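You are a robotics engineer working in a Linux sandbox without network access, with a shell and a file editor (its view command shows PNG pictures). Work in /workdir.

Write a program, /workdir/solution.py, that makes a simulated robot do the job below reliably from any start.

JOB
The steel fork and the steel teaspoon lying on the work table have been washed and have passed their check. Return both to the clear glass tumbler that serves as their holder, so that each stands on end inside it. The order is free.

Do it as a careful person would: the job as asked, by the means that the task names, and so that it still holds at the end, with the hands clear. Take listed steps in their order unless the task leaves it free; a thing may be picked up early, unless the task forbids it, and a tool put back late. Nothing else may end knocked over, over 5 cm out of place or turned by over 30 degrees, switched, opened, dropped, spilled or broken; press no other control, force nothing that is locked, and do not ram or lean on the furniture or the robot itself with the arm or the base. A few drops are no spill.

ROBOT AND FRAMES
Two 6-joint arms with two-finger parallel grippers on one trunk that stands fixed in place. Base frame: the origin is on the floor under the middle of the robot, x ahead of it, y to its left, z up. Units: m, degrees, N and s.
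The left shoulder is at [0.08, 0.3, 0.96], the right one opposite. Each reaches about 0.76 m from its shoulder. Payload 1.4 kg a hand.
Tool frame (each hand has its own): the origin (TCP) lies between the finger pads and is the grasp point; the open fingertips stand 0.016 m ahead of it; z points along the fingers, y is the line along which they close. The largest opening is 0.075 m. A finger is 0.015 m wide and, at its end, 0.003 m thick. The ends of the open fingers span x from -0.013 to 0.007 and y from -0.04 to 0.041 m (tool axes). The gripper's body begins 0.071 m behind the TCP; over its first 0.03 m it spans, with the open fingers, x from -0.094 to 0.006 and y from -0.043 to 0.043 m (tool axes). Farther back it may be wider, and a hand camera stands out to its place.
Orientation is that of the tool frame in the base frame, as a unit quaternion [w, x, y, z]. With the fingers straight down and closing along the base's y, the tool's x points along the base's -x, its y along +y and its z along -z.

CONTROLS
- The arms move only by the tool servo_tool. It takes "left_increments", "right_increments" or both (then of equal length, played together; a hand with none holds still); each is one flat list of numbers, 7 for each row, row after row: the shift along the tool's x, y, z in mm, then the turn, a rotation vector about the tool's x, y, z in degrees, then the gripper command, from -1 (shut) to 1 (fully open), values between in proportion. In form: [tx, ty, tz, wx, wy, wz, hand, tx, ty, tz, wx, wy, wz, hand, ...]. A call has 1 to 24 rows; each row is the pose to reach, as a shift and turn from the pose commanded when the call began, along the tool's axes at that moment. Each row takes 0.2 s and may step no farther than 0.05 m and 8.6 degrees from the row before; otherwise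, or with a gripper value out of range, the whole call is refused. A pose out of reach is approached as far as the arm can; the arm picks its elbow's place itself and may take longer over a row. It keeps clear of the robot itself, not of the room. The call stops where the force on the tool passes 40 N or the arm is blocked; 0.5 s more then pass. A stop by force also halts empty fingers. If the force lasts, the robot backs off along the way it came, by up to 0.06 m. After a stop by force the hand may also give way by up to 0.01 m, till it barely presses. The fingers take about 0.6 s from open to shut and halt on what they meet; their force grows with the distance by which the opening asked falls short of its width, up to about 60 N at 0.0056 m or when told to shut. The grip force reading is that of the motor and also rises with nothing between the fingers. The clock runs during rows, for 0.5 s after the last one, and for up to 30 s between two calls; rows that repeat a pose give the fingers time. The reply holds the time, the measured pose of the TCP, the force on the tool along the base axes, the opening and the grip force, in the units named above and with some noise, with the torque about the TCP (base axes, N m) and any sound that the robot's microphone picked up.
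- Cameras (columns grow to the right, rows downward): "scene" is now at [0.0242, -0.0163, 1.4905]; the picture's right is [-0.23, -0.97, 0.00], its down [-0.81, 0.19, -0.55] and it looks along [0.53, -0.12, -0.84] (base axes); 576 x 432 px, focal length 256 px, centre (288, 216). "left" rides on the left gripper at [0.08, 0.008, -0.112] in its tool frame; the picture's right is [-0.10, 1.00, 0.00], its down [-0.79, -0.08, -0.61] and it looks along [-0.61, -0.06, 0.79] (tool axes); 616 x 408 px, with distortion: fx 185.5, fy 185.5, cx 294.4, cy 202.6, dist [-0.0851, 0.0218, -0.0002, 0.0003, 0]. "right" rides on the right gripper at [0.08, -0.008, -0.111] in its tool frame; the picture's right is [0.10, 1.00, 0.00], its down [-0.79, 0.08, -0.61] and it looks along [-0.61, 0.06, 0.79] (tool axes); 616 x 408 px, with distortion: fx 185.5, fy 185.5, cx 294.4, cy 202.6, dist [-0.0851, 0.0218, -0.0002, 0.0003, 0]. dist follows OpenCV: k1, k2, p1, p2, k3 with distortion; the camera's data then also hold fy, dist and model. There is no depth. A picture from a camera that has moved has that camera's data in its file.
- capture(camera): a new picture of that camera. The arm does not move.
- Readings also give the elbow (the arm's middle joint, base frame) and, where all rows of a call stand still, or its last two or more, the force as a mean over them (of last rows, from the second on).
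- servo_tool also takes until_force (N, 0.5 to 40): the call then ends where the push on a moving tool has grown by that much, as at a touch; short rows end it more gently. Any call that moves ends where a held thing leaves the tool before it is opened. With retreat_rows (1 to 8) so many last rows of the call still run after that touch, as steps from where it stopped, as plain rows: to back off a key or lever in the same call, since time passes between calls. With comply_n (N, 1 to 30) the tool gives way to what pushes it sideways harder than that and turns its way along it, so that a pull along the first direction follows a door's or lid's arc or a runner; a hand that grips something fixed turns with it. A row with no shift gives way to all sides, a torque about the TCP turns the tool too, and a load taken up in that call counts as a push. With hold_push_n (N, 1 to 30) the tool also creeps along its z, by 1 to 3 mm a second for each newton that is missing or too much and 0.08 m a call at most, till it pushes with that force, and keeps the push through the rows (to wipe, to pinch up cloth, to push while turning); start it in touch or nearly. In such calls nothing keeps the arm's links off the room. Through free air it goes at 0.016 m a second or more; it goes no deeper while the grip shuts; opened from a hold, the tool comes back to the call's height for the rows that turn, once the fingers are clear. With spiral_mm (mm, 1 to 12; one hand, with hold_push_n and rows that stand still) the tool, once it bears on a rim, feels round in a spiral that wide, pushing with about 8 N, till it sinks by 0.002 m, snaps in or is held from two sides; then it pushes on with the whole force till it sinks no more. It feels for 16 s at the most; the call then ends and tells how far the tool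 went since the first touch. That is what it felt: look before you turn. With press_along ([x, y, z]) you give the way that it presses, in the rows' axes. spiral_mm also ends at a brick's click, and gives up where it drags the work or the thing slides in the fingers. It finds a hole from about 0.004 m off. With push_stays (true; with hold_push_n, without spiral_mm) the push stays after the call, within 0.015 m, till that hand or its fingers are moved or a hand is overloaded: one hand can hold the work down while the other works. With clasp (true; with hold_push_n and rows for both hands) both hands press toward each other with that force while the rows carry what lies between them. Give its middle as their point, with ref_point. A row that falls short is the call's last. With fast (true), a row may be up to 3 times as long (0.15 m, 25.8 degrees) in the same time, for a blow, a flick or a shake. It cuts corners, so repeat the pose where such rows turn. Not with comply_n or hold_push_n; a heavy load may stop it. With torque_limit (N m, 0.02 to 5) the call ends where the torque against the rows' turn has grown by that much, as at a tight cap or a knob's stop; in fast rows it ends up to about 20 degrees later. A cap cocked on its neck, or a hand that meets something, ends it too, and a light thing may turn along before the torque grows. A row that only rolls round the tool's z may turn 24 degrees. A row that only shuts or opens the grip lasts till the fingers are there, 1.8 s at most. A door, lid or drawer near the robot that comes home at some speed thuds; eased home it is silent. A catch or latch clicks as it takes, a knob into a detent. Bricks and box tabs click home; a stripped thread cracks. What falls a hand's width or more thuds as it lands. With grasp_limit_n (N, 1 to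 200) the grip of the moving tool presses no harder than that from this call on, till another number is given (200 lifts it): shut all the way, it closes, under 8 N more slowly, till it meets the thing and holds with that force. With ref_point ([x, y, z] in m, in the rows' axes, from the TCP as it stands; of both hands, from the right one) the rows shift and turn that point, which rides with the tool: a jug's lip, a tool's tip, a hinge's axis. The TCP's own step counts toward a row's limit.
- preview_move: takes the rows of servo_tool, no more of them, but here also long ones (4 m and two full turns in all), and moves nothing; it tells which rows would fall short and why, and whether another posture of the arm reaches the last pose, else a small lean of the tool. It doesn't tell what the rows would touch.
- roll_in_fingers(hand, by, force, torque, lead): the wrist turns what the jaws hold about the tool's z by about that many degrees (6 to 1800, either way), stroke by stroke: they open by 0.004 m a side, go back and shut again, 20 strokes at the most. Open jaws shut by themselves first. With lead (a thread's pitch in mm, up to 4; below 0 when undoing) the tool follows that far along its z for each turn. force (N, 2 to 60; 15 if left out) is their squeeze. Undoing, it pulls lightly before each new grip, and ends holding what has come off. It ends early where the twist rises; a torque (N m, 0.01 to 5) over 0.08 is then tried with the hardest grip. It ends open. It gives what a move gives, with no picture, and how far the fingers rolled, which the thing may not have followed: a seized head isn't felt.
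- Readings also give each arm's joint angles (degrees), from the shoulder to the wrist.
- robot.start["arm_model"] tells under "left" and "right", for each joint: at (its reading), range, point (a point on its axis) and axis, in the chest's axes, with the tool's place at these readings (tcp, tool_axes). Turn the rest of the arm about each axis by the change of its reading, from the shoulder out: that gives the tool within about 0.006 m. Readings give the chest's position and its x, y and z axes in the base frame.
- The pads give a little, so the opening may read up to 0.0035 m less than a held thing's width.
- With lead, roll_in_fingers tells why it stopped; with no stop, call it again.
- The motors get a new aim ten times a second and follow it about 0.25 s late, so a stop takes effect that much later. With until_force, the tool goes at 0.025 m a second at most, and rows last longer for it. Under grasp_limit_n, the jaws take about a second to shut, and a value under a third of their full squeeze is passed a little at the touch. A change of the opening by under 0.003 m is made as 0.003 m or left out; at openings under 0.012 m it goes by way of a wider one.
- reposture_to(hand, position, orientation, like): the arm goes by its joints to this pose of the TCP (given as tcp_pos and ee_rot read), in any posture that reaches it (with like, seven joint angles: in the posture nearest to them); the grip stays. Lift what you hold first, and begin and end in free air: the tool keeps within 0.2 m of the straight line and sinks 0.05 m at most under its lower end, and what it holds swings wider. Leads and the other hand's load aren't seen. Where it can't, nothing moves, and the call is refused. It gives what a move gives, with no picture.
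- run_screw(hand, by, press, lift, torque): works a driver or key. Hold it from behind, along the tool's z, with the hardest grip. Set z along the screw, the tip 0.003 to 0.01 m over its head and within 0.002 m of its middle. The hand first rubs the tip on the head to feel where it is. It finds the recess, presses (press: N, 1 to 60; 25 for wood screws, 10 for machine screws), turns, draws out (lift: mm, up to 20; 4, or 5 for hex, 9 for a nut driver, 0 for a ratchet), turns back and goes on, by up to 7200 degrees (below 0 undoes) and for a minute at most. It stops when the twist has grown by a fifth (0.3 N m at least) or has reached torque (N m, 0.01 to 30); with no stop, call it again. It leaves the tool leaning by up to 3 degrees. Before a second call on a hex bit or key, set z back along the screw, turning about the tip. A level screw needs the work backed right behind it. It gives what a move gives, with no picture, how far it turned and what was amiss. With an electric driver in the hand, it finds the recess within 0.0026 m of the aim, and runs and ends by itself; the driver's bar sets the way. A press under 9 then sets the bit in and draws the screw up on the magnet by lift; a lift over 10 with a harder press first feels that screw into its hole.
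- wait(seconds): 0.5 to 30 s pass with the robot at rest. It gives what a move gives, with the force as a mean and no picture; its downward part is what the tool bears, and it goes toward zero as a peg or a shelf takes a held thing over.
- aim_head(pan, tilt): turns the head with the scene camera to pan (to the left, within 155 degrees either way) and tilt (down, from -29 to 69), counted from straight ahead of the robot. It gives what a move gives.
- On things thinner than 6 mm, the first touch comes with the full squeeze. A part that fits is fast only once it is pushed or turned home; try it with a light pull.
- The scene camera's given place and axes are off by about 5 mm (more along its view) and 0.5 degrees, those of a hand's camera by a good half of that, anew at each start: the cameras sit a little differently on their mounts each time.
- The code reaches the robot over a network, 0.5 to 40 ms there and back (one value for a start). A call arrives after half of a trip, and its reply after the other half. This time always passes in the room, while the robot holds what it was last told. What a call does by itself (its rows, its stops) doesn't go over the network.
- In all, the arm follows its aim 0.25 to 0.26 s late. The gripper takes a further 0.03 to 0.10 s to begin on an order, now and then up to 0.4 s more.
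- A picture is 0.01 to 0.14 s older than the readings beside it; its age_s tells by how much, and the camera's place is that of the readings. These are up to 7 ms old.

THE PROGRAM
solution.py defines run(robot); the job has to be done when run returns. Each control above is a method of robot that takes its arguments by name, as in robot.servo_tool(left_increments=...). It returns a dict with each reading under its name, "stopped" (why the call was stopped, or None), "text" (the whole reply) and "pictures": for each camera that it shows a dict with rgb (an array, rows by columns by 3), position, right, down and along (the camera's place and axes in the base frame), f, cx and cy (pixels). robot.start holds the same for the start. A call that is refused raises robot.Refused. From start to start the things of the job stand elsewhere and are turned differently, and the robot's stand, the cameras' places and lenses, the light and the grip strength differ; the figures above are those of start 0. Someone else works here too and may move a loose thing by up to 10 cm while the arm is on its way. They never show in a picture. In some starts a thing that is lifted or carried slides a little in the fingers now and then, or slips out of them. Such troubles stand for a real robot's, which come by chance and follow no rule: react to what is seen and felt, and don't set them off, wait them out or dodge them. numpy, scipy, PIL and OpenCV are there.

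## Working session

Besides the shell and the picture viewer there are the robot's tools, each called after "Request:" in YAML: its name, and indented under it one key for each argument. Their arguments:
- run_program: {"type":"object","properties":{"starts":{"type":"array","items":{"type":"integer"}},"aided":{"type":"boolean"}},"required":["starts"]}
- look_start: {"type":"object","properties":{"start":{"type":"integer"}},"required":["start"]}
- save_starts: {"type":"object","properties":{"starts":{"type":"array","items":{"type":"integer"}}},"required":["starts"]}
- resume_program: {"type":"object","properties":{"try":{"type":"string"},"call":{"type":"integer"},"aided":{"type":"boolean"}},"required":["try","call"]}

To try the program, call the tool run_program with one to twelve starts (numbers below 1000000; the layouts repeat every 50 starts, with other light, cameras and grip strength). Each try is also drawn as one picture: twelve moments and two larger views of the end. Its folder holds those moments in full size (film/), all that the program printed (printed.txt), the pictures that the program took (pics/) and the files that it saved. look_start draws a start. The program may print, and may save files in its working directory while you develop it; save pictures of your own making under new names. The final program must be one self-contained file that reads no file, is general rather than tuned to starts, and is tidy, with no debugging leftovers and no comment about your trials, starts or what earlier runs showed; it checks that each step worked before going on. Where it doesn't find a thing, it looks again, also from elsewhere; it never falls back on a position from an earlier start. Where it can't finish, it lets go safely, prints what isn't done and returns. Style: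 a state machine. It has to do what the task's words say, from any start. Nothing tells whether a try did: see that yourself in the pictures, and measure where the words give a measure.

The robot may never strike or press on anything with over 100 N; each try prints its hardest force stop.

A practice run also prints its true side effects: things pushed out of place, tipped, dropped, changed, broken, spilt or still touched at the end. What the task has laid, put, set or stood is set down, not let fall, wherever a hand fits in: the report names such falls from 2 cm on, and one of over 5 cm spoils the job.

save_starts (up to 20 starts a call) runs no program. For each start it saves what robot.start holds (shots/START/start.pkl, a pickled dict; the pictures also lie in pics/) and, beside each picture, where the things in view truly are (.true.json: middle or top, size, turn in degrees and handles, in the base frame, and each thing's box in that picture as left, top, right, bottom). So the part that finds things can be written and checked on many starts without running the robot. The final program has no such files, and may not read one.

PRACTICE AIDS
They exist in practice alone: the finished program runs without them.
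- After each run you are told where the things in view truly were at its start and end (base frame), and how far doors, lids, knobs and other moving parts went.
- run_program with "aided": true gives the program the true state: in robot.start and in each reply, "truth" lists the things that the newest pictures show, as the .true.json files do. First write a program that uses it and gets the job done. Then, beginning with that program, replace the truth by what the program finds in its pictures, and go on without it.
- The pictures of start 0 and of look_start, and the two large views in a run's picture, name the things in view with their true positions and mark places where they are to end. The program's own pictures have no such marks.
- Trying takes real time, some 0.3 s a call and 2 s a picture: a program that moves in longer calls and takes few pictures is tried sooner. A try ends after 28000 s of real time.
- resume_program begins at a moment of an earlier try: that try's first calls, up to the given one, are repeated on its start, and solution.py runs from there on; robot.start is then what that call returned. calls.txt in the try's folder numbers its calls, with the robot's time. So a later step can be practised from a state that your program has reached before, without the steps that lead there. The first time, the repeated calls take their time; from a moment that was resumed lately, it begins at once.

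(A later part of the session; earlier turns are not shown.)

View /workdir/dev/sheet0.png

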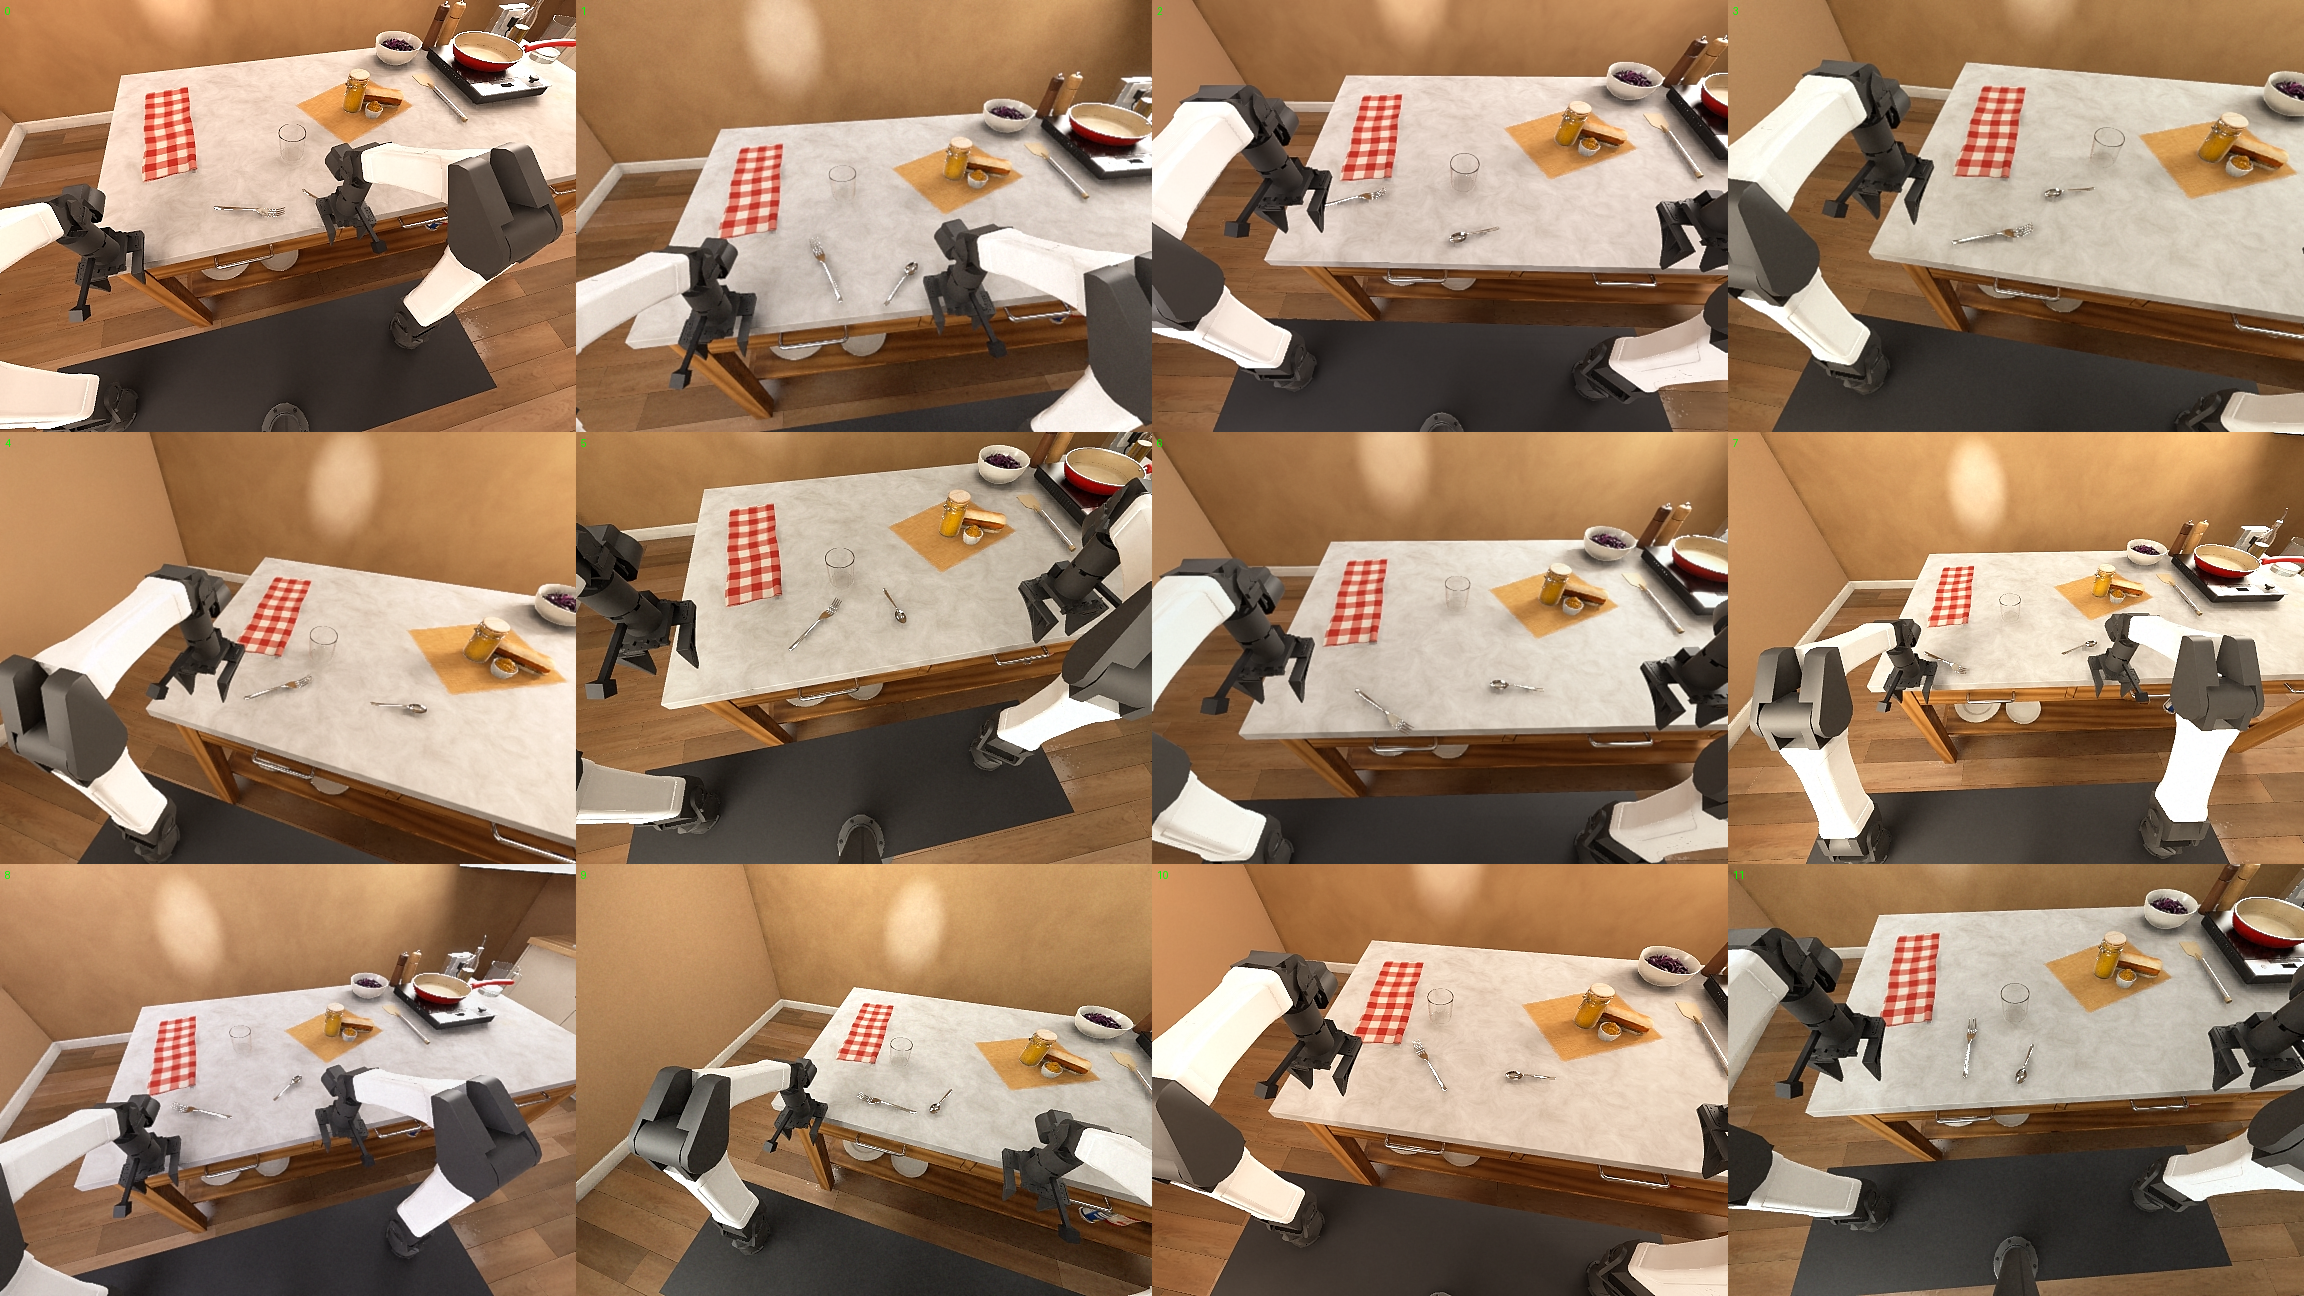

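View /workdir/dev/sheet1.png

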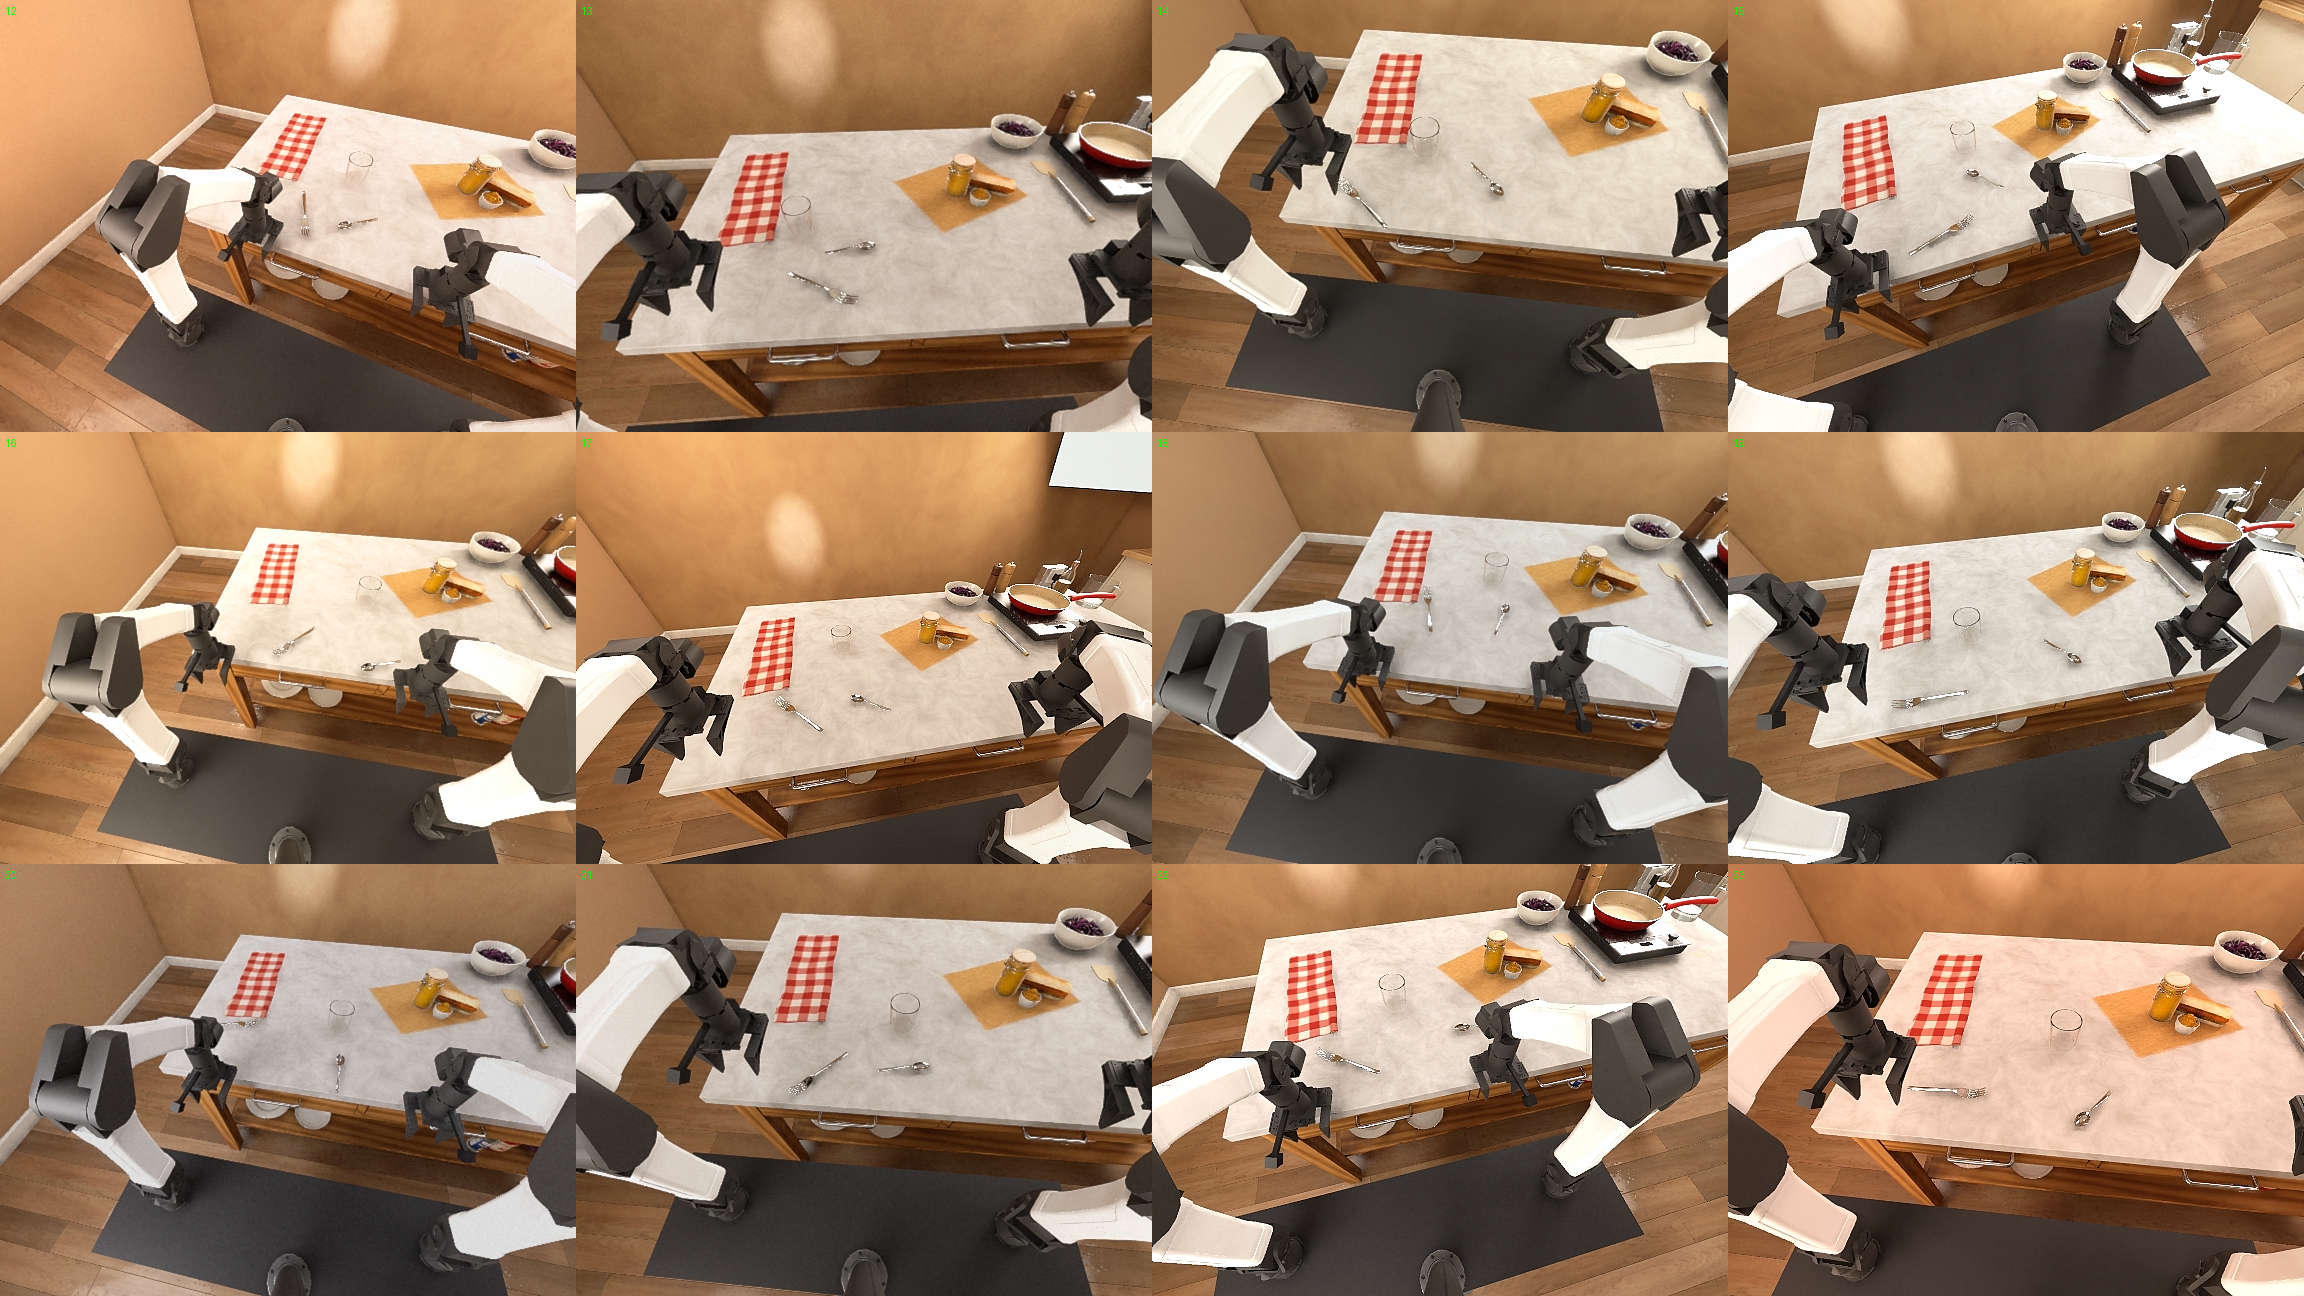

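```bash
cd /workdir; cat shots/1/pics/*scene.true.json; echo;  cat shots/3/pics/*scene.true.json; echo; cat shots/7/pics/*scene.true.json; for i in $(seq 0 49); do python3 -c "
import json,sys
p=json.load(open('shots/$i/pics/000_scene.json'));print($i,p['position'],p['f'],[t['top'][:2] for t in json.load(open('shots/$i/pics/000_scene.true.json'))['things'] if 'top' in t],[t['handles'][0] for t in json.load(open('shots/$i/pics/000_scene.true.json'))['things'] if 'drawer' in t['name']])"; done
```

```text
{"time_s": 0.0, "things": [{"name": "fork", "centre": [0.469, 0.033, 0.911], "size": [0.195, 0.025, 0.022], "yaw": 19.0, "tilt": 0, "foot_top_z": [0.9, 0.922], "handles": [[0.443, 0.024, 0.907]], "box": [233, 237, 267, 303]}, {"name": "tumbler", "top": [0.736, -0.029, 0.912], "size": [0.049, 0.049], "yaw": -67.0}, {"name": "teaspoon", "centre": [0.408, -0.141, 0.907], "size": [0.14, 0.029, 0.014], "yaw": -43.0, "tilt": 0, "foot_top_z": [0.9, 0.914], "handles": [[0.394, -0.128, 0.907]], "box": [308, 262, 342, 306]}, {"name": "cutlery drawer", "centre": [0.556, 0.077, 0.768], "handles": [[0.336, 0.077, 0.793]], "moves": "slides", "axis": [-1.0, 0.0, 0.0], "now": 0.0, "shut_open": [0.0, 0.34], "box": [132, 316, 344, 351]}, {"name": "utensil drawer", "centre": [0.556, -0.5, 0.768], "handles": [[0.336, -0.5, 0.793]], "moves": "slides", "axis": [-1.0, 0.0, 0.0], "now": 0.0, "shut_open": [0.0, 0.34], "box": [354, 300, 499, 325]}]}
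{"time_s": 0.0, "things": [{"name": "fork", "centre": [0.376, 0.123, 0.911], "size": [0.195, 0.025, 0.022], "yaw": -70.0, "tilt": 0, "foot_top_z": [0.9, 0.922], "handles": [[0.367, 0.149, 0.907]], "box": [224, 223, 306, 245]}, {"name": "tumbler", "top": [0.675, -0.137, 0.912], "size": [0.049, 0.049], "yaw": -29.0}, {"name": "teaspoon", "centre": [0.544, -0.052, 0.907], "size": [0.14, 0.029, 0.014], "yaw": 111.0, "tilt": 0, "foot_top_z": [0.9, 0.914], "handles": [[0.551, -0.07, 0.907]], "box": [317, 187, 367, 198]}, {"name": "utensil drawer", "centre": [0.506, -0.55, 0.768], "handles": [[0.286, -0.55, 0.793]], "moves": "slides", "axis": [-1.0, 0.0, 0.0], "now": 0.0, "shut_open": [0.0, 0.34], "box": [415, 300, 576, 341]}, {"name": "cutlery drawer", "centre": [0.506, 0.027, 0.768], "handles": [[0.286, 0.027, 0.793]], "moves": "slides", "axis": [-1.0, 0.0, 0.0], "now": 0.0, "shut_open": [0.0, 0.34], "box": [200, 267, 407, 305]}]}
{"time_s": 0.0, "things": [{"name": "fork", "centre": [0.524, 0.22, 0.911], "size": [0.195, 0.025, 0.022], "yaw": -121.0, "tilt": 0, "foot_top_z": [0.9, 0.922], "handles": [[0.538, 0.243, 0.907]], "box": [196, 219, 242, 242]}, {"name": "tumbler", "top": [0.746, 0.001, 0.912], "size": [0.049, 0.049], "yaw": -32.0}, {"name": "teaspoon", "centre": [0.573, -0.238, 0.907], "size": [0.14, 0.029, 0.014], "yaw": -71.0, "tilt": 0, "foot_top_z": [0.9, 0.914], "handles": [[0.567, -0.22, 0.907]], "box": [333, 209, 369, 223]}, {"name": "utensil drawer", "centre": [0.656, -0.5, 0.768], "handles": [[0.436, -0.5, 0.793]], "moves": "slides", "axis": [-1.0, 0.0, 0.0], "now": 0.0, "shut_open": [0.0, 0.34], "box": [346, 251, 444, 266]}, {"name": "cutlery drawer", "centre": [0.656, 0.077, 0.768], "handles": [[0.436, 0.077, 0.793]], "moves": "slides", "axis": [-1.0, 0.0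, 0.0], "now": 0.0, "shut_open": [0.0, 0.34], "box": [184, 255, 340, 272]}]}0 [0.0242, -0.0163, 1.4905] 255.5 [[0.61, -0.175]] [[0.336, 0.027, 0.793], [0.336, -0.55, 0.793]]
1 [0.0369, -0.0093, 1.5058] 296.3 [[0.736, -0.029]] [[0.336, 0.077, 0.793], [0.336, -0.5, 0.793]]
2 [0.0276, 0.0022, 1.4922] 256.8 [[0.543, -0.05]] [[0.286, -0.5, 0.793], [0.286, 0.077, 0.793]]
3 [0.0283, 0.0118, 1.4941] 288.8 [[0.675, -0.137]] [[0.286, -0.55, 0.793], [0.286, 0.027, 0.793]]
4 [0.0338, 0.0252, 1.5064] 267.7 [[0.606, 0.1]] [[0.286, 0.127, 0.793], [0.286, -0.45, 0.793]]
5 [0.022, -0.0128, 1.4872] 265.7 [[0.589, -0.059]] [[0.286, -0.55, 0.793], [0.286, 0.027, 0.793]]
6 [0.0337, -0.0025, 1.5002] 267.5 [[0.73, -0.08]] [[0.286, -0.5, 0.793], [0.286, 0.077, 0.793]]
7 [0.0357, -0.003, 1.5032] 229.8 [[0.746, 0.001]] [[0.436, -0.5, 0.793], [0.436, 0.077, 0.793]]
8 [0.0337, -0.0188, 1.5034] 227.3 [[0.771, -0.013]] [[0.336, 0.077, 0.793], [0.336, -0.5, 0.793]]
9 [0.0325, 0.0232, 1.5034] 227.7 [[0.702, 0.081]] [[0.386, -0.5, 0.793], [0.386, 0.077, 0.793]]
10 [0.0282, 0.011, 1.4937] 265.4 [[0.698, 0.114]] [[0.286, 0.127, 0.793], [0.286, -0.45, 0.793]]
11 [0.0209, -0.0039, 1.4851] 247.3 [[0.572, -0.036]] [[0.286, 0.127, 0.793], [0.286, -0.45, 0.793]]
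12 [0.0257, 0.0284, 1.4965] 235.9 [[0.709, 0.026]] [[0.336, 0.127, 0.793], [0.336, -0.45, 0.793]]
13 [0.0399, -0.0047, 1.5051] 287.2 [[0.614, 0.146]] [[0.286, 0.127, 0.793], [0.286, -0.45, 0.793]]
14 [0.0195, 0.0071, 1.484] 263.3 [[0.549, 0.105]] [[0.286, -0.5, 0.793], [0.286, 0.077, 0.793]]
15 [0.0246, -0.0234, 1.493] 250.4 [[0.761, -0.084]] [[0.336, 0.077, 0.793], [0.336, -0.5, 0.793]]
16 [0.0285, 0.0122, 1.4944] 219.4 [[0.733, -0.176]] [[0.386, -0.55, 0.793], [0.386, 0.027, 0.793]]
17 [0.0396, -0.0144, 1.5122] 220.6 [[0.753, -0.033]] [[0.286, -0.5, 0.793], [0.286, 0.077, 0.793]]
18 [0.0273, 0.0096, 1.4923] 241.3 [[0.768, -0.087]] [[0.336, 0.077, 0.793], [0.336, -0.5, 0.793]]
19 [0.029, -0.0147, 1.4956] 237.6 [[0.554, 0.038]] [[0.286, -0.5, 0.793], [0.286, 0.077, 0.793]]
20 [0.0257, 0.0137, 1.4914] 234.4 [[0.662, -0.044]] [[0.386, -0.45, 0.793], [0.386, 0.127, 0.793]]
21 [0.0232, 0.0053, 1.4875] 260.9 [[0.569, -0.063]] [[0.286, -0.5, 0.793], [0.286, 0.077, 0.793]]
22 [0.022, -0.0164, 1.4881] 249.9 [[0.695, -0.025]] [[0.336, 0.077, 0.793], [0.336, -0.5, 0.793]]
23 [0.0293, 0.008, 1.4947] 292.2 [[0.6, -0.061]] [[0.286, 0.127, 0.793], [0.286, -0.45, 0.793]]
24 [0.0418, 0.0094, 1.5153] 298.6 [[0.735, -0.014]] [[0.386, -0.45, 0.793], [0.386, 0.127, 0.793]]
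25 [0.0284, 0.0184, 1.4958] 287.7 [[0.723, 0.047]] [[0.286, -0.5, 0.793], [0.286, 0.077, 0.793]]
26 [0.0215, 0.0136, 1.4869] 265.4 [[0.585, 0.145]] [[0.286, 0.127, 0.793], [0.286, -0.45, 0.793]]
27 [0.0303, 0.0085, 1.4959] 243.5 [[0.735, -0.077]] [[0.286, -0.55, 0.793], [0.286, 0.027, 0.793]]
28 [0.0315, -0.0263, 1.5032] 273.5 [[0.818, -0.214]] [[0.386, -0.073, 0.793]]
29 [0.0302, 0.0155, 1.4972] 282.6 [[0.706, -0.109]] [[0.386, -0.5, 0.793], [0.386, 0.077, 0.793]]
30 [0.0406, 0.0079, 1.5123] 234.5 [[0.764, -0.028]] [[0.386, -0.45, 0.793], [0.386, 0.127, 0.793]]
31 [0.0304, 0.0097, 1.4964] 242.6 [[0.744, -0.062]] [[0.386, -0.55, 0.793], [0.386, 0.027, 0.793]]
32 [0.0363, -0.0022, 1.504] 217.6 [[0.695, 0.055]] [[0.286, -0.5, 0.793], [0.286, 0.077, 0.793]]
33 [0.0316, -0.0005, 1.4971] 243.3 [[0.749, -0.029]] [[0.336, 0.077, 0.793], [0.336, -0.5, 0.793]]
34 [0.0256, 0.0248, 1.4948] 223.4 [[0.684, 0.147]] [[0.336, -0.45, 0.793]]
35 [0.0372, 0.0139, 1.5074] 235.8 [[0.735, 0.023]] [[0.286, 0.127, 0.793], [0.286, -0.45, 0.793]]
36 [0.0406, 0.026, 1.5205] 215.0 [[0.783, -0.016]] [[0.386, -0.5, 0.793], [0.386, 0.077, 0.793]]
37 [0.0231, 0.0203, 1.4902] 226.2 [[0.704, 0.077]] [[0.336, 0.077, 0.793], [0.336, -0.5, 0.793]]
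38 [0.0252, 0.0088, 1.4899] 285.0 [[0.643, 0.026]] [[0.286, -0.55, 0.793], [0.286, 0.027, 0.793]]
39 [0.028, 0.0128, 1.4938] 276.7 [[0.616, 0.095]] [[0.286, 0.127, 0.793], [0.286, -0.45, 0.793]]
40 [0.0306, 0.0194, 1.499] 253.1 [[0.646, 0.183]] [[0.336, -0.4, 0.793]]
41 [0.041, 0.0031, 1.5126] 229.9 [[0.76, 0.021]] [[0.336, 0.077, 0.793], [0.336, -0.5, 0.793]]
42 [0.032, -0.0089, 1.4984] 219.1 [[0.754, -0.004]] [[0.286, -0.55, 0.793], [0.286, 0.027, 0.793]]
43 [0.0261, 0.0106, 1.4912] 226.6 [[0.683, -0.057]] [[0.336, -0.5, 0.793], [0.336, 0.077, 0.793]]
44 [0.0328, -0.0019, 1.4987] 247.4 [[0.743, -0.021]] [[0.336, -0.023, 0.793]]
45 [0.0209, 0.0088, 1.4855] 235.8 [[0.7, -0.023]] [[0.286, 0.127, 0.793], [0.286, -0.45, 0.793]]
46 [0.0355, -0.0025, 1.5027] 252.3 [[0.696, -0.045]] [[0.336, 0.077, 0.793], [0.336, -0.5, 0.793]]
47 [0.0348, 0.0246, 1.5076] 264.8 [[0.719, 0.055]] [[0.286, 0.127, 0.793], [0.286, -0.45, 0.793]]
48 [0.0327, 0.0283, 1.5061] 266.0 [[0.755, -0.004]] [[0.336, 0.077, 0.793], [0.336, -0.5, 0.793]]
49 [0.0228, 0.0205, 1.49] 279.3 [[0.588, 0.108]] [[0.386, -0.45, 0.793], [0.386, 0.127, 0.793]]
```

```bash
cd /workdir; cat > dev/kin.py <<'E'
import numpy as np
from scipy.spatial.transform import Rotation as Rot
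from scipy.optimize import least_squares
def unit(v):
    v=np.asarray(v,float); return v/np.linalg.norm(v)
def rot(v): return Rot.from_rotvec(v).as_matrix()
def rotvec(R): return Rot.from_matrix(R).as_rotvec()
def quat2R(q): return Rot.from_quat([q[1],q[2],q[3],q[0]]).as_matrix()
def R2quat(R):
    x,y,z,w=Rot.from_matrix(R).as_quat(); return [w,x,y,z]
IDX=[0,1,3,4,5,6]
class Arm:
    def __init__(s,start,side):
        m=start['arm_model'][side]; s.side=side
        c=np.array(start['chest position']); 
        s.at=np.radians(np.array(m['at'])[IDX]); s.rng=np.radians(np.array(m['range'])[IDX])
        s.pt=np.array(m['point'])[IDX]+c; s.ax=np.array([unit(a) for a in np.array(m['axis'])[IDX]])
        s.tcp=np.array(m['tcp'])+c; s.R0=Rot.from_matrix(np.array(m['tool_axes']).T).as_matrix()
    def fk(s,q,full=False):
        R=np.eye(3); t=np.zeros(3); pts=[];axs=[]
        for i in range(6):
            pts.append(R@s.pt[i]+t); axs.append(R@s.ax[i])
            Ri=rot(s.ax[i]*(q[i]-s.at[i])); t=t+R@(s.pt[i]-Ri@s.pt[i]); R=R@Ri
        p=R@s.tcp+t; Rt=R@s.R0
        return (p,Rt,np.array(pts),np.array(axs)) if full else (p,Rt)
    def ik(s,p,R,q0,it=60):
        q=np.array(q0,float)
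        for k in range(it):
            pp,RR,pts,axs=s.fk(q,True)
            e=np.r_[p-pp,0.2*rotvec(R@RR.T)]
            if np.linalg.norm(e)<1e-4: break
            J=np.r_[np.cross(axs,pp-pts).T,0.2*axs.T]
            dq=np.linalg.solve(J.T@J+1e-4*np.eye(6),J.T@e)
            q=np.clip(q+dq*min(1,0.4/np.abs(dq).max()),s.rng[:,0],s.rng[:,1])
        return q,np.linalg.norm(e)
E
cat > dev/t1.py <<'E'
import pickle,sys; sys.path.insert(0,'dev')
from kin import *
np.set_printoptions(precision=4,suppress=True)
for st in (0,2,34):
  d=pickle.load(open(f'shots/{st}/start.pkl','rb'))
  for side in ('left','right'):
    a=Arm(d,side)
    p,R,pts,axs=a.fk(np.radians([0,90,0,0,90,0]),True)
    print(side,p,'\n',R,'\n',np.c_[pts,axs])
    if st: break
E
python3 dev/t1.py
python3 - <<'E'
import pickle,cv2,numpy as np
ims=[]
for s,(x,y) in [(2,(150,130)),(23,(170,130))]:
    d=pickle.load(open(f'/workdir/shots/{s}/start.pkl','rb'))
    a=d['pictures']['scene']['rgb'][y:y+150,x:x+230]
    ims.append(cv2.resize(a,None,fx=4,fy=4,interpolation=cv2.INTER_CUBIC))
cv2.imwrite('/workdir/dev/v.png',np.hstack(ims)[...,::-1])
E
```

```text
left [0.8294 0.3    0.9759] 
 [[-0.  0.  1.]
 [ 0.  1. -0.]
 [-1.  0. -0.]] 
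 [[ 0.0601  0.3001  0.919   0.      0.     -1.    ]
 [ 0.0801  0.3001  0.9599  0.      1.      0.    ]
 [ 0.3441  0.3001  0.9599  0.      1.      0.    ]
 [ 0.5891  0.3001  1.02    0.      1.      0.    ]
 [ 0.663   0.3001  1.0594  0.     -0.      1.    ]
 [ 0.6984  0.3001  1.0199 -1.      0.      0.    ]]
right [ 0.8292 -0.3     0.9757] 
 [[-0.0001  0.0001  1.    ]
 [-0.      1.     -0.0001]
 [-1.     -0.     -0.0001]] 
 [[ 0.0601 -0.2999  0.919   0.      0.      1.    ]
 [ 0.0801 -0.2999  0.9599  0.0001  1.      0.    ]
 [ 0.344  -0.2999  0.9598  0.0001  1.     -0.    ]
 [ 0.589  -0.2999  1.0197  0.0001  1.     -0.    ]
 [ 0.6629 -0.2999  1.0592 -0.0001  0.     -1.    ]
 [ 0.6983 -0.3     1.0197  1.     -0.0001 -0.0001]]
left [0.8294 0.2997 0.9759] 
 [[-0.  0.  1.]
 [ 0.  1. -0.]
 [-1.  0. -0.]] 
 [[ 0.06    0.2998  0.9191  0.      0.     -1.    ]
 [ 0.08    0.2998  0.96    0.      1.      0.    ]
 [ 0.344   0.2998  0.96    0.      1.     -0.    ]
 [ 0.5891  0.2998  1.02    0.      1.     -0.    ]
 [ 0.6631  0.2998  1.0594 -0.      0.      1.    ]
 [ 0.6984  0.2998  1.0199 -1.      0.      0.    ]]
left [0.8296 0.3001 0.9763] 
 [[-0.     -0.0001  1.    ]
 [ 0.      1.      0.0001]
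 [-1.      0.     -0.    ]] 
 [[ 0.0602  0.3     0.9193  0.      0.     -1.    ]
 [ 0.0802  0.3     0.9602 -0.0001  1.      0.    ]
 [ 0.3442  0.3     0.9603 -0.0001  1.      0.    ]
 [ 0.5893  0.3     1.0202 -0.0001  1.      0.    ]
 [ 0.6633  0.3     1.0598  0.0001  0.      1.    ]
 [ 0.6986  0.3001  1.0202 -1.     -0.0001  0.0001]]
```

View /workdir/dev/v.png

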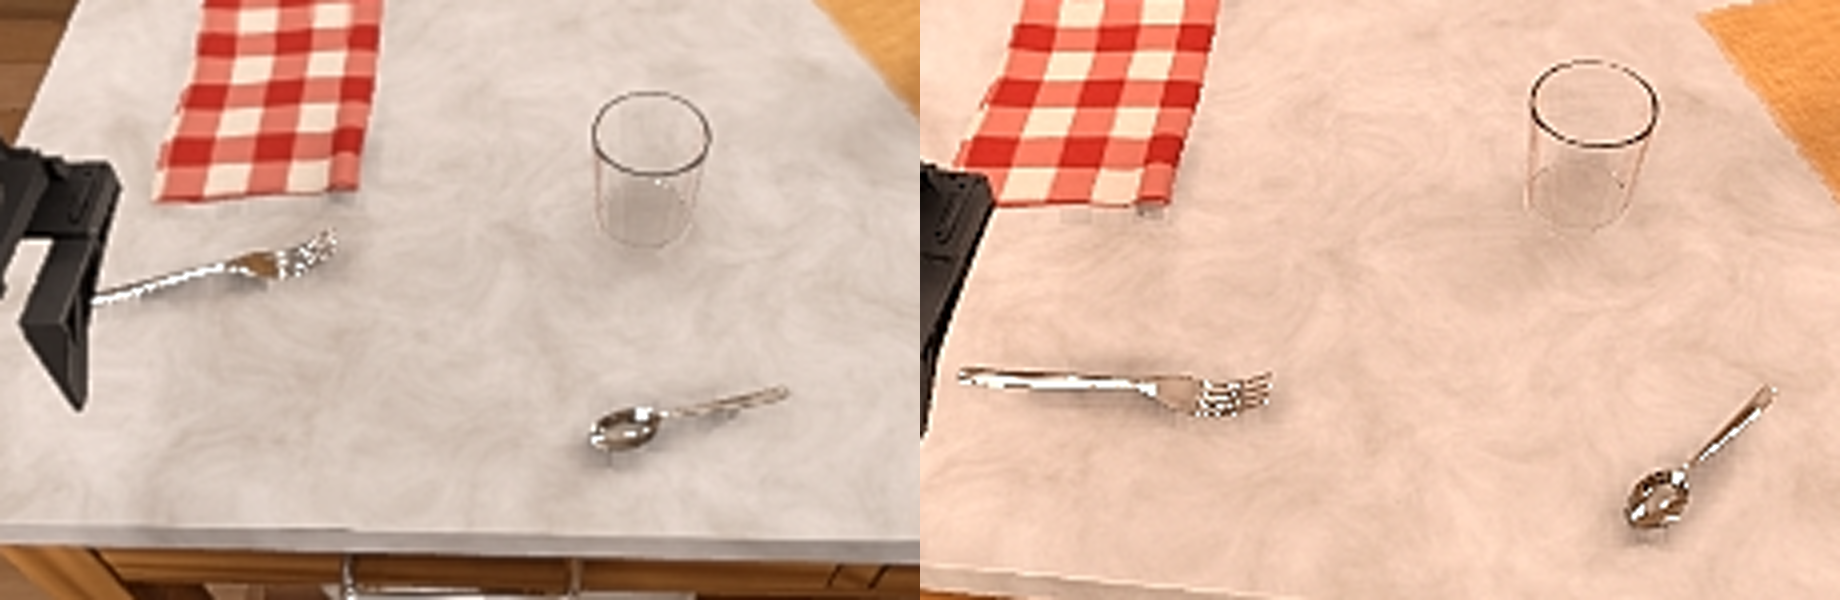

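```bash
cd /workdir; cat > dev/base.py <<'E'
import pickle, math
np.set_printoptions(precision=4,suppress=True,linewidth=160)
LOG=[]
class B:
    def __init__(s,robot):
        s.r=robot; s.st=robot.start; s.grip={'left':1.0,'right':1.0}
        s.arm={h:Arm(robot.start,h) for h in ('left','right')} if 'arm_model' in robot.start else None
        s.truth={}
        s.take('start',robot.start)
    def take(s,tag,r):
        s.st={**s.st,**r}; LOG.append((tag,r))
        for t in r.get('truth',[]) if isinstance(r.get('truth'),list) else []:
            if 'centre' in t: s.truth[t['name']]=t
        return r
    def pose(s,h): return np.array(s.st[h+'_tcp_pos']),quat2R(s.st[h+'_ee_rot'])
    def q(s,h): return np.radians(np.array(s.st[h+'_joint angles'])[IDX])
    def goto(s,h,p,R=None,g=None,step=0.03,ang=7,hold=0,**kw):
        p0,R0=s.pose(h); R=R0 if R is None else R
        if g is not None: s.grip[h]=g
        d=R0.T@(np.array(p)-p0); w=np.degrees(rotvec(R0.T@R))
        n=int(min(24-hold,max(1,math.ceil(max(np.linalg.norm(d)/step,np.linalg.norm(w)/ang)))))
        rows=[]
        for i in list(range(1,n+1))+[n]*hold: rows+=[*(1000*d*i/n),*(w*i/n),s.grip[h]]
        r=s.take('goto',s.r.servo_tool(**{h+'_increments':[float(x) for x in rows]},**kw))
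        p1,R1=s.pose(h)
        print('goto',h,'t',r['time'],'p',p1,'err',1000*(p1-p),np.degrees(rotvec(R1@R.T)).round(1),'q',np.degrees(s.q(h)).round(0),'F',r[h+'_wrist_force'],'w',r[h+'_width'],r[h+'_finger_force'],r['stopped'],list(r.get('pictures',{})))
        return r
    def cap(s,c): return s.take('cap_'+c,s.r.capture(camera=c))
    def save(s): pickle.dump(LOG,open('log.pkl','wb'))
def frame(z,x):
    z=unit(z); x=np.array(x,float); x=unit(x-z*(x@z)); return np.c_[x,np.cross(z,x),z]
E
cat > dev/e1.py <<'E'
def run(robot):
    b=B(robot)
    print(robot.start['truth'])
    D=frame([0,0,-1],[-1,0,0])
    for h in ('left','right'):
        p,R=b.pose(h); r=b.goto(h,[p[0],p[1],1.05],D)
    print(r['text']); print(r.keys())
    r=b.take('rep',robot.reposture_to(hand='right',position=[0.3,-0.45,1.05],orientation=R2quat(D))); print(r['text'])
    r=b.take('head',robot.aim_head(pan=0,tilt=50)); print(r['text'],r.get('pictures',{}).keys())
    r=b.cap('scene'); print(r['text'],r.keys())
    f=b.truth['fork']; a=np.radians(f['yaw']); d=np.array([np.cos(a),np.sin(a),0]); c=np.array(f['centre'])
    for hz in (1.08,1.0,0.96):
        b.goto('left',[*(c-0.0*d)[:2],hz],frame([0,0,-1],d)); b.cap('left')
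    b.goto('left',[0.35,0.1,1.08],frame([0,0,-1],[-1,0,0]))
    f=b.truth['teaspoon']; a=np.radians(f['yaw']); d=np.array([np.cos(a),np.sin(a),0]); c=np.array(f['centre'])
    for hz in (1.08,1.0,0.96):
        b.goto('right',[*(c-0.0*d)[:2],hz],frame([0,0,-1],d)); b.cap('right')
    b.goto('right',[0.4,-0.15,1.05],D)
    b.goto('left',[0.4,0.0,1.05],frame([0.2,-1,-0.6],[0,0.3,-1])); b.cap('left'); b.cap('scene')
    b.goto('left',[0.4,0.2,1.05],D)
    t=np.array(b.truth['tumbler']['centre'])
    b.goto('right',[t[0]-0.05,t[1],1.15],frame([1,0,-0.6],[0,0,-1])); b.cap('right')
    b.goto('right',[t[0]-0.05,t[1],1.08],frame([1,0,-0.3],[0,0,-1])); b.cap('right'); b.cap('scene')
    b.save()
E
cat dev/kin.py dev/base.py dev/e1.py > solution.py
```

```text
(no output)
```

Request:
run_program:
  starts: [0]
  aided: true

```text
start 0: the program crashed; ended at 4 s after 3 calls; force stops 0; side effects: none; picture: runs/004_start0/film.png
truly, at the start (base frame, m): fork middle [0.432, -0.012, 0.911], turned -110.0 degrees; tumbler top [0.61, -0.175, 0.912], turned 93.0 degrees; teaspoon middle [0.413, -0.211, 0.907], turned -147.0 degrees; tumbler middle [0.61, -0.175, 0.946], turned 93.0 degrees; cutlery drawer middle [0.556, 0.027, 0.768], slid to 0.0 (shut 0.0, open 0.34); utensil drawer middle [0.556, -0.55, 0.768], slid to 0.0 (shut 0.0, open 0.34)
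truly, at the end (base frame, m): fork middle [0.432, -0.012, 0.911], turned -110.0 degrees; tumbler top [0.61, -0.175, 0.912], turned 93.0 degrees; teaspoon middle [0.413, -0.211, 0.907], turned -147.0 degrees; tumbler middle [0.61, -0.175, 0.946], turned 93.0 degrees
truly, parts that move: cutlery drawer slides from 0 (shut) to 340 (open) mm: 0 at the start, 0 to 0 on the way, 0 at the end; utensil drawer slides from 0 (shut) to 340 (open) mm: 0 at the start, 0 to 0 on the way, 0 at the end
 left t 1.8 p [0.3018 0.3    1.0318] err [ -1.1   0.5 -18.2] [ 0.2  0.  -0.2] q [ 0.  4. 89. 87. 90. -0.] F [-2.9, -0.2, -3.0] w 0.0751 0.1 None []
goto right t 3.5 p [ 0.2978 -0.2481  1.0337] err [ -1.5  -3.6 -16.3] [ 0.3 -0.3 -0.2] q [10.  4. 88. 88. 90. 10.] F [-3.3, 0.3, -1.2] w 0.0751 0.0 None []
time: 3.5
left_tcp_pos: [0.3019, 0.3, 1.0319]
left_ee_rot: [0.0, 0.002, 1.0, 0.002]
left_wrist_force: [-2.6, 0.1, -2.5]
left_ft_torque: [0.03, -0.02, -0.04]
left_width: 0.0751
left_finger_force: 0.1
left_joint angles: [0.2, 4.0, 0.0, 88.6, 87.4, 90.2, -0.1]
left_elbow: [0.0979, 0.3, 1.223]
right_tcp_pos: [0.2978, -0.2481, 1.0337]
right_ee_rot: [0.003, 0.002, 1.0, 0.003]
right_wrist_force: [-3.3, 0.3, -1.2]
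right_ft_torque: [0.02, -0.05, -0.02]
right_width: 0.0751
right_finger_force: 0.0
right_joint angles: [10.3, 3.9, 0.0, 88.2, 87.6, 89.7, 10.4]
right_elbow: [0.098, -0.2929, 1.2231]
right hand out of reach, approached as far as the arm can: row 6 (row 6: joint 4 at its end (1 is at the shoulder); short by 0.015 m and 0.0 degrees)
right joints allow a turn about the tool's z of: [100.0, -130.0]
chest position: [0.0001, 0.0001, 0.9599]
chest axes: [[1.0, 0.0, 0.0], [0.0, 1.0, 0.0], [0.0, 0.0, 1.0]]
head pan, tilt: [-13.1, 56.8]
dict_keys(['stopped', 'text', 'time', 'left_tcp_pos', 'left_ee_rot', 'left_wrist_force', 'left_ft_torque', 'left_width', 'left_finger_force', 'left_joint angles', 'left_elbow', 'right_tcp_pos', 'right_ee_rot', 'right_wrist_force', 'right_ft_torque', 'right_width', 'right_finger_force', 'right_joint angles', 'right_elbow', 'right hand out of reach, approached as far as the arm can', "right joints allow a turn about the tool's z of", 'chest position', 'chest axes', 'head pan, tilt', 'truth', 'pictures'])
Traceback (most recent call last):
  File "solution.py", line 74, in run
    r=b.take('rep',robot.reposture_to(hand='right',position=[0.3,-0.45,1.05],orientation=R2quat(D))); print(r['text'])
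                   ~~~~~~~~~~~~~~~~~~^^^^^^^^^^^^^^^^^^^^^^^^^^^^^^^^^^^^^^^^^^^^^^^^^^^^^^^^^^^^^^
Refused: it found no way there; nothing moved
```

```bash
cd /workdir; cat > dev/e1.py <<'E'
def run(robot):
    b=B(robot)
    D=frame([0,0,-1],[-1,0,0]); T=frame([0.5,0,-1],[-1,0,0])
    for h in ('left','right'):
        p,R=b.pose(h); b.goto(h,[p[0]-0.01,p[1],1.0],D); b.goto(h,[p[0],p[1],1.08],T)
    r=b.take('rep',robot.reposture_to(hand='right',position=[0.3,-0.45,1.08],orientation=R2quat(T))); print(r['text'])
    r=b.take('head',robot.aim_head(pan=0,tilt=50)); print(r['time'],r.get('pictures',{}).keys())
    r=b.cap('scene'); print(r['text'],r.keys())
    f=b.truth['fork']; a=np.radians(f['yaw']); d=np.array([np.cos(a),np.sin(a),0]); c=np.array(f['centre'])
    for hz in (1.03,0.99,0.95):
        b.goto('left',[*(c-0.0*d)[:2],hz],frame([0,0,-1],d)); b.cap('left')
    b.goto('left',[*c[:2],1.0])
    b.goto('left',[0.35,0.2,1.08],T)
    f=b.truth['teaspoon']; a=np.radians(f['yaw']); d=np.array([np.cos(a),np.sin(a),0]); c=np.array(f['centre'])
    for hz in (1.03,0.99,0.95):
        b.goto('right',[*(c-0.0*d)[:2],hz],frame([0,0,-1],d)); b.cap('right')
    b.goto('right',[0.4,-0.15,1.0],D)
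    b.goto('left',[0.36,-0.0,1.03],frame([0.3,-1,-0.5],[0,0.3,-1])); b.cap('left'); b.cap('scene')
    b.goto('left',[0.4,0.2,1.08],T)
    t=np.array(b.truth['tumbler']['centre'])
    b.goto('right',[t[0]-0.15,t[1],1.15],frame([1,0,-0.6],[0,0,-1])); b.cap('right')
    b.goto('right',[t[0]-0.05,t[1],1.15],frame([1,0,-0.6],[0,0,-1])); b.cap('right')
    b.goto('right',[t[0]-0.05,t[1],1.08],frame([1,0,-0.3],[0,0,-1])); b.cap('right'); b.cap('scene')
    b.save()
E
cat dev/kin.py dev/base.py dev/e1.py > solution.py
```

```text
(no output)
```

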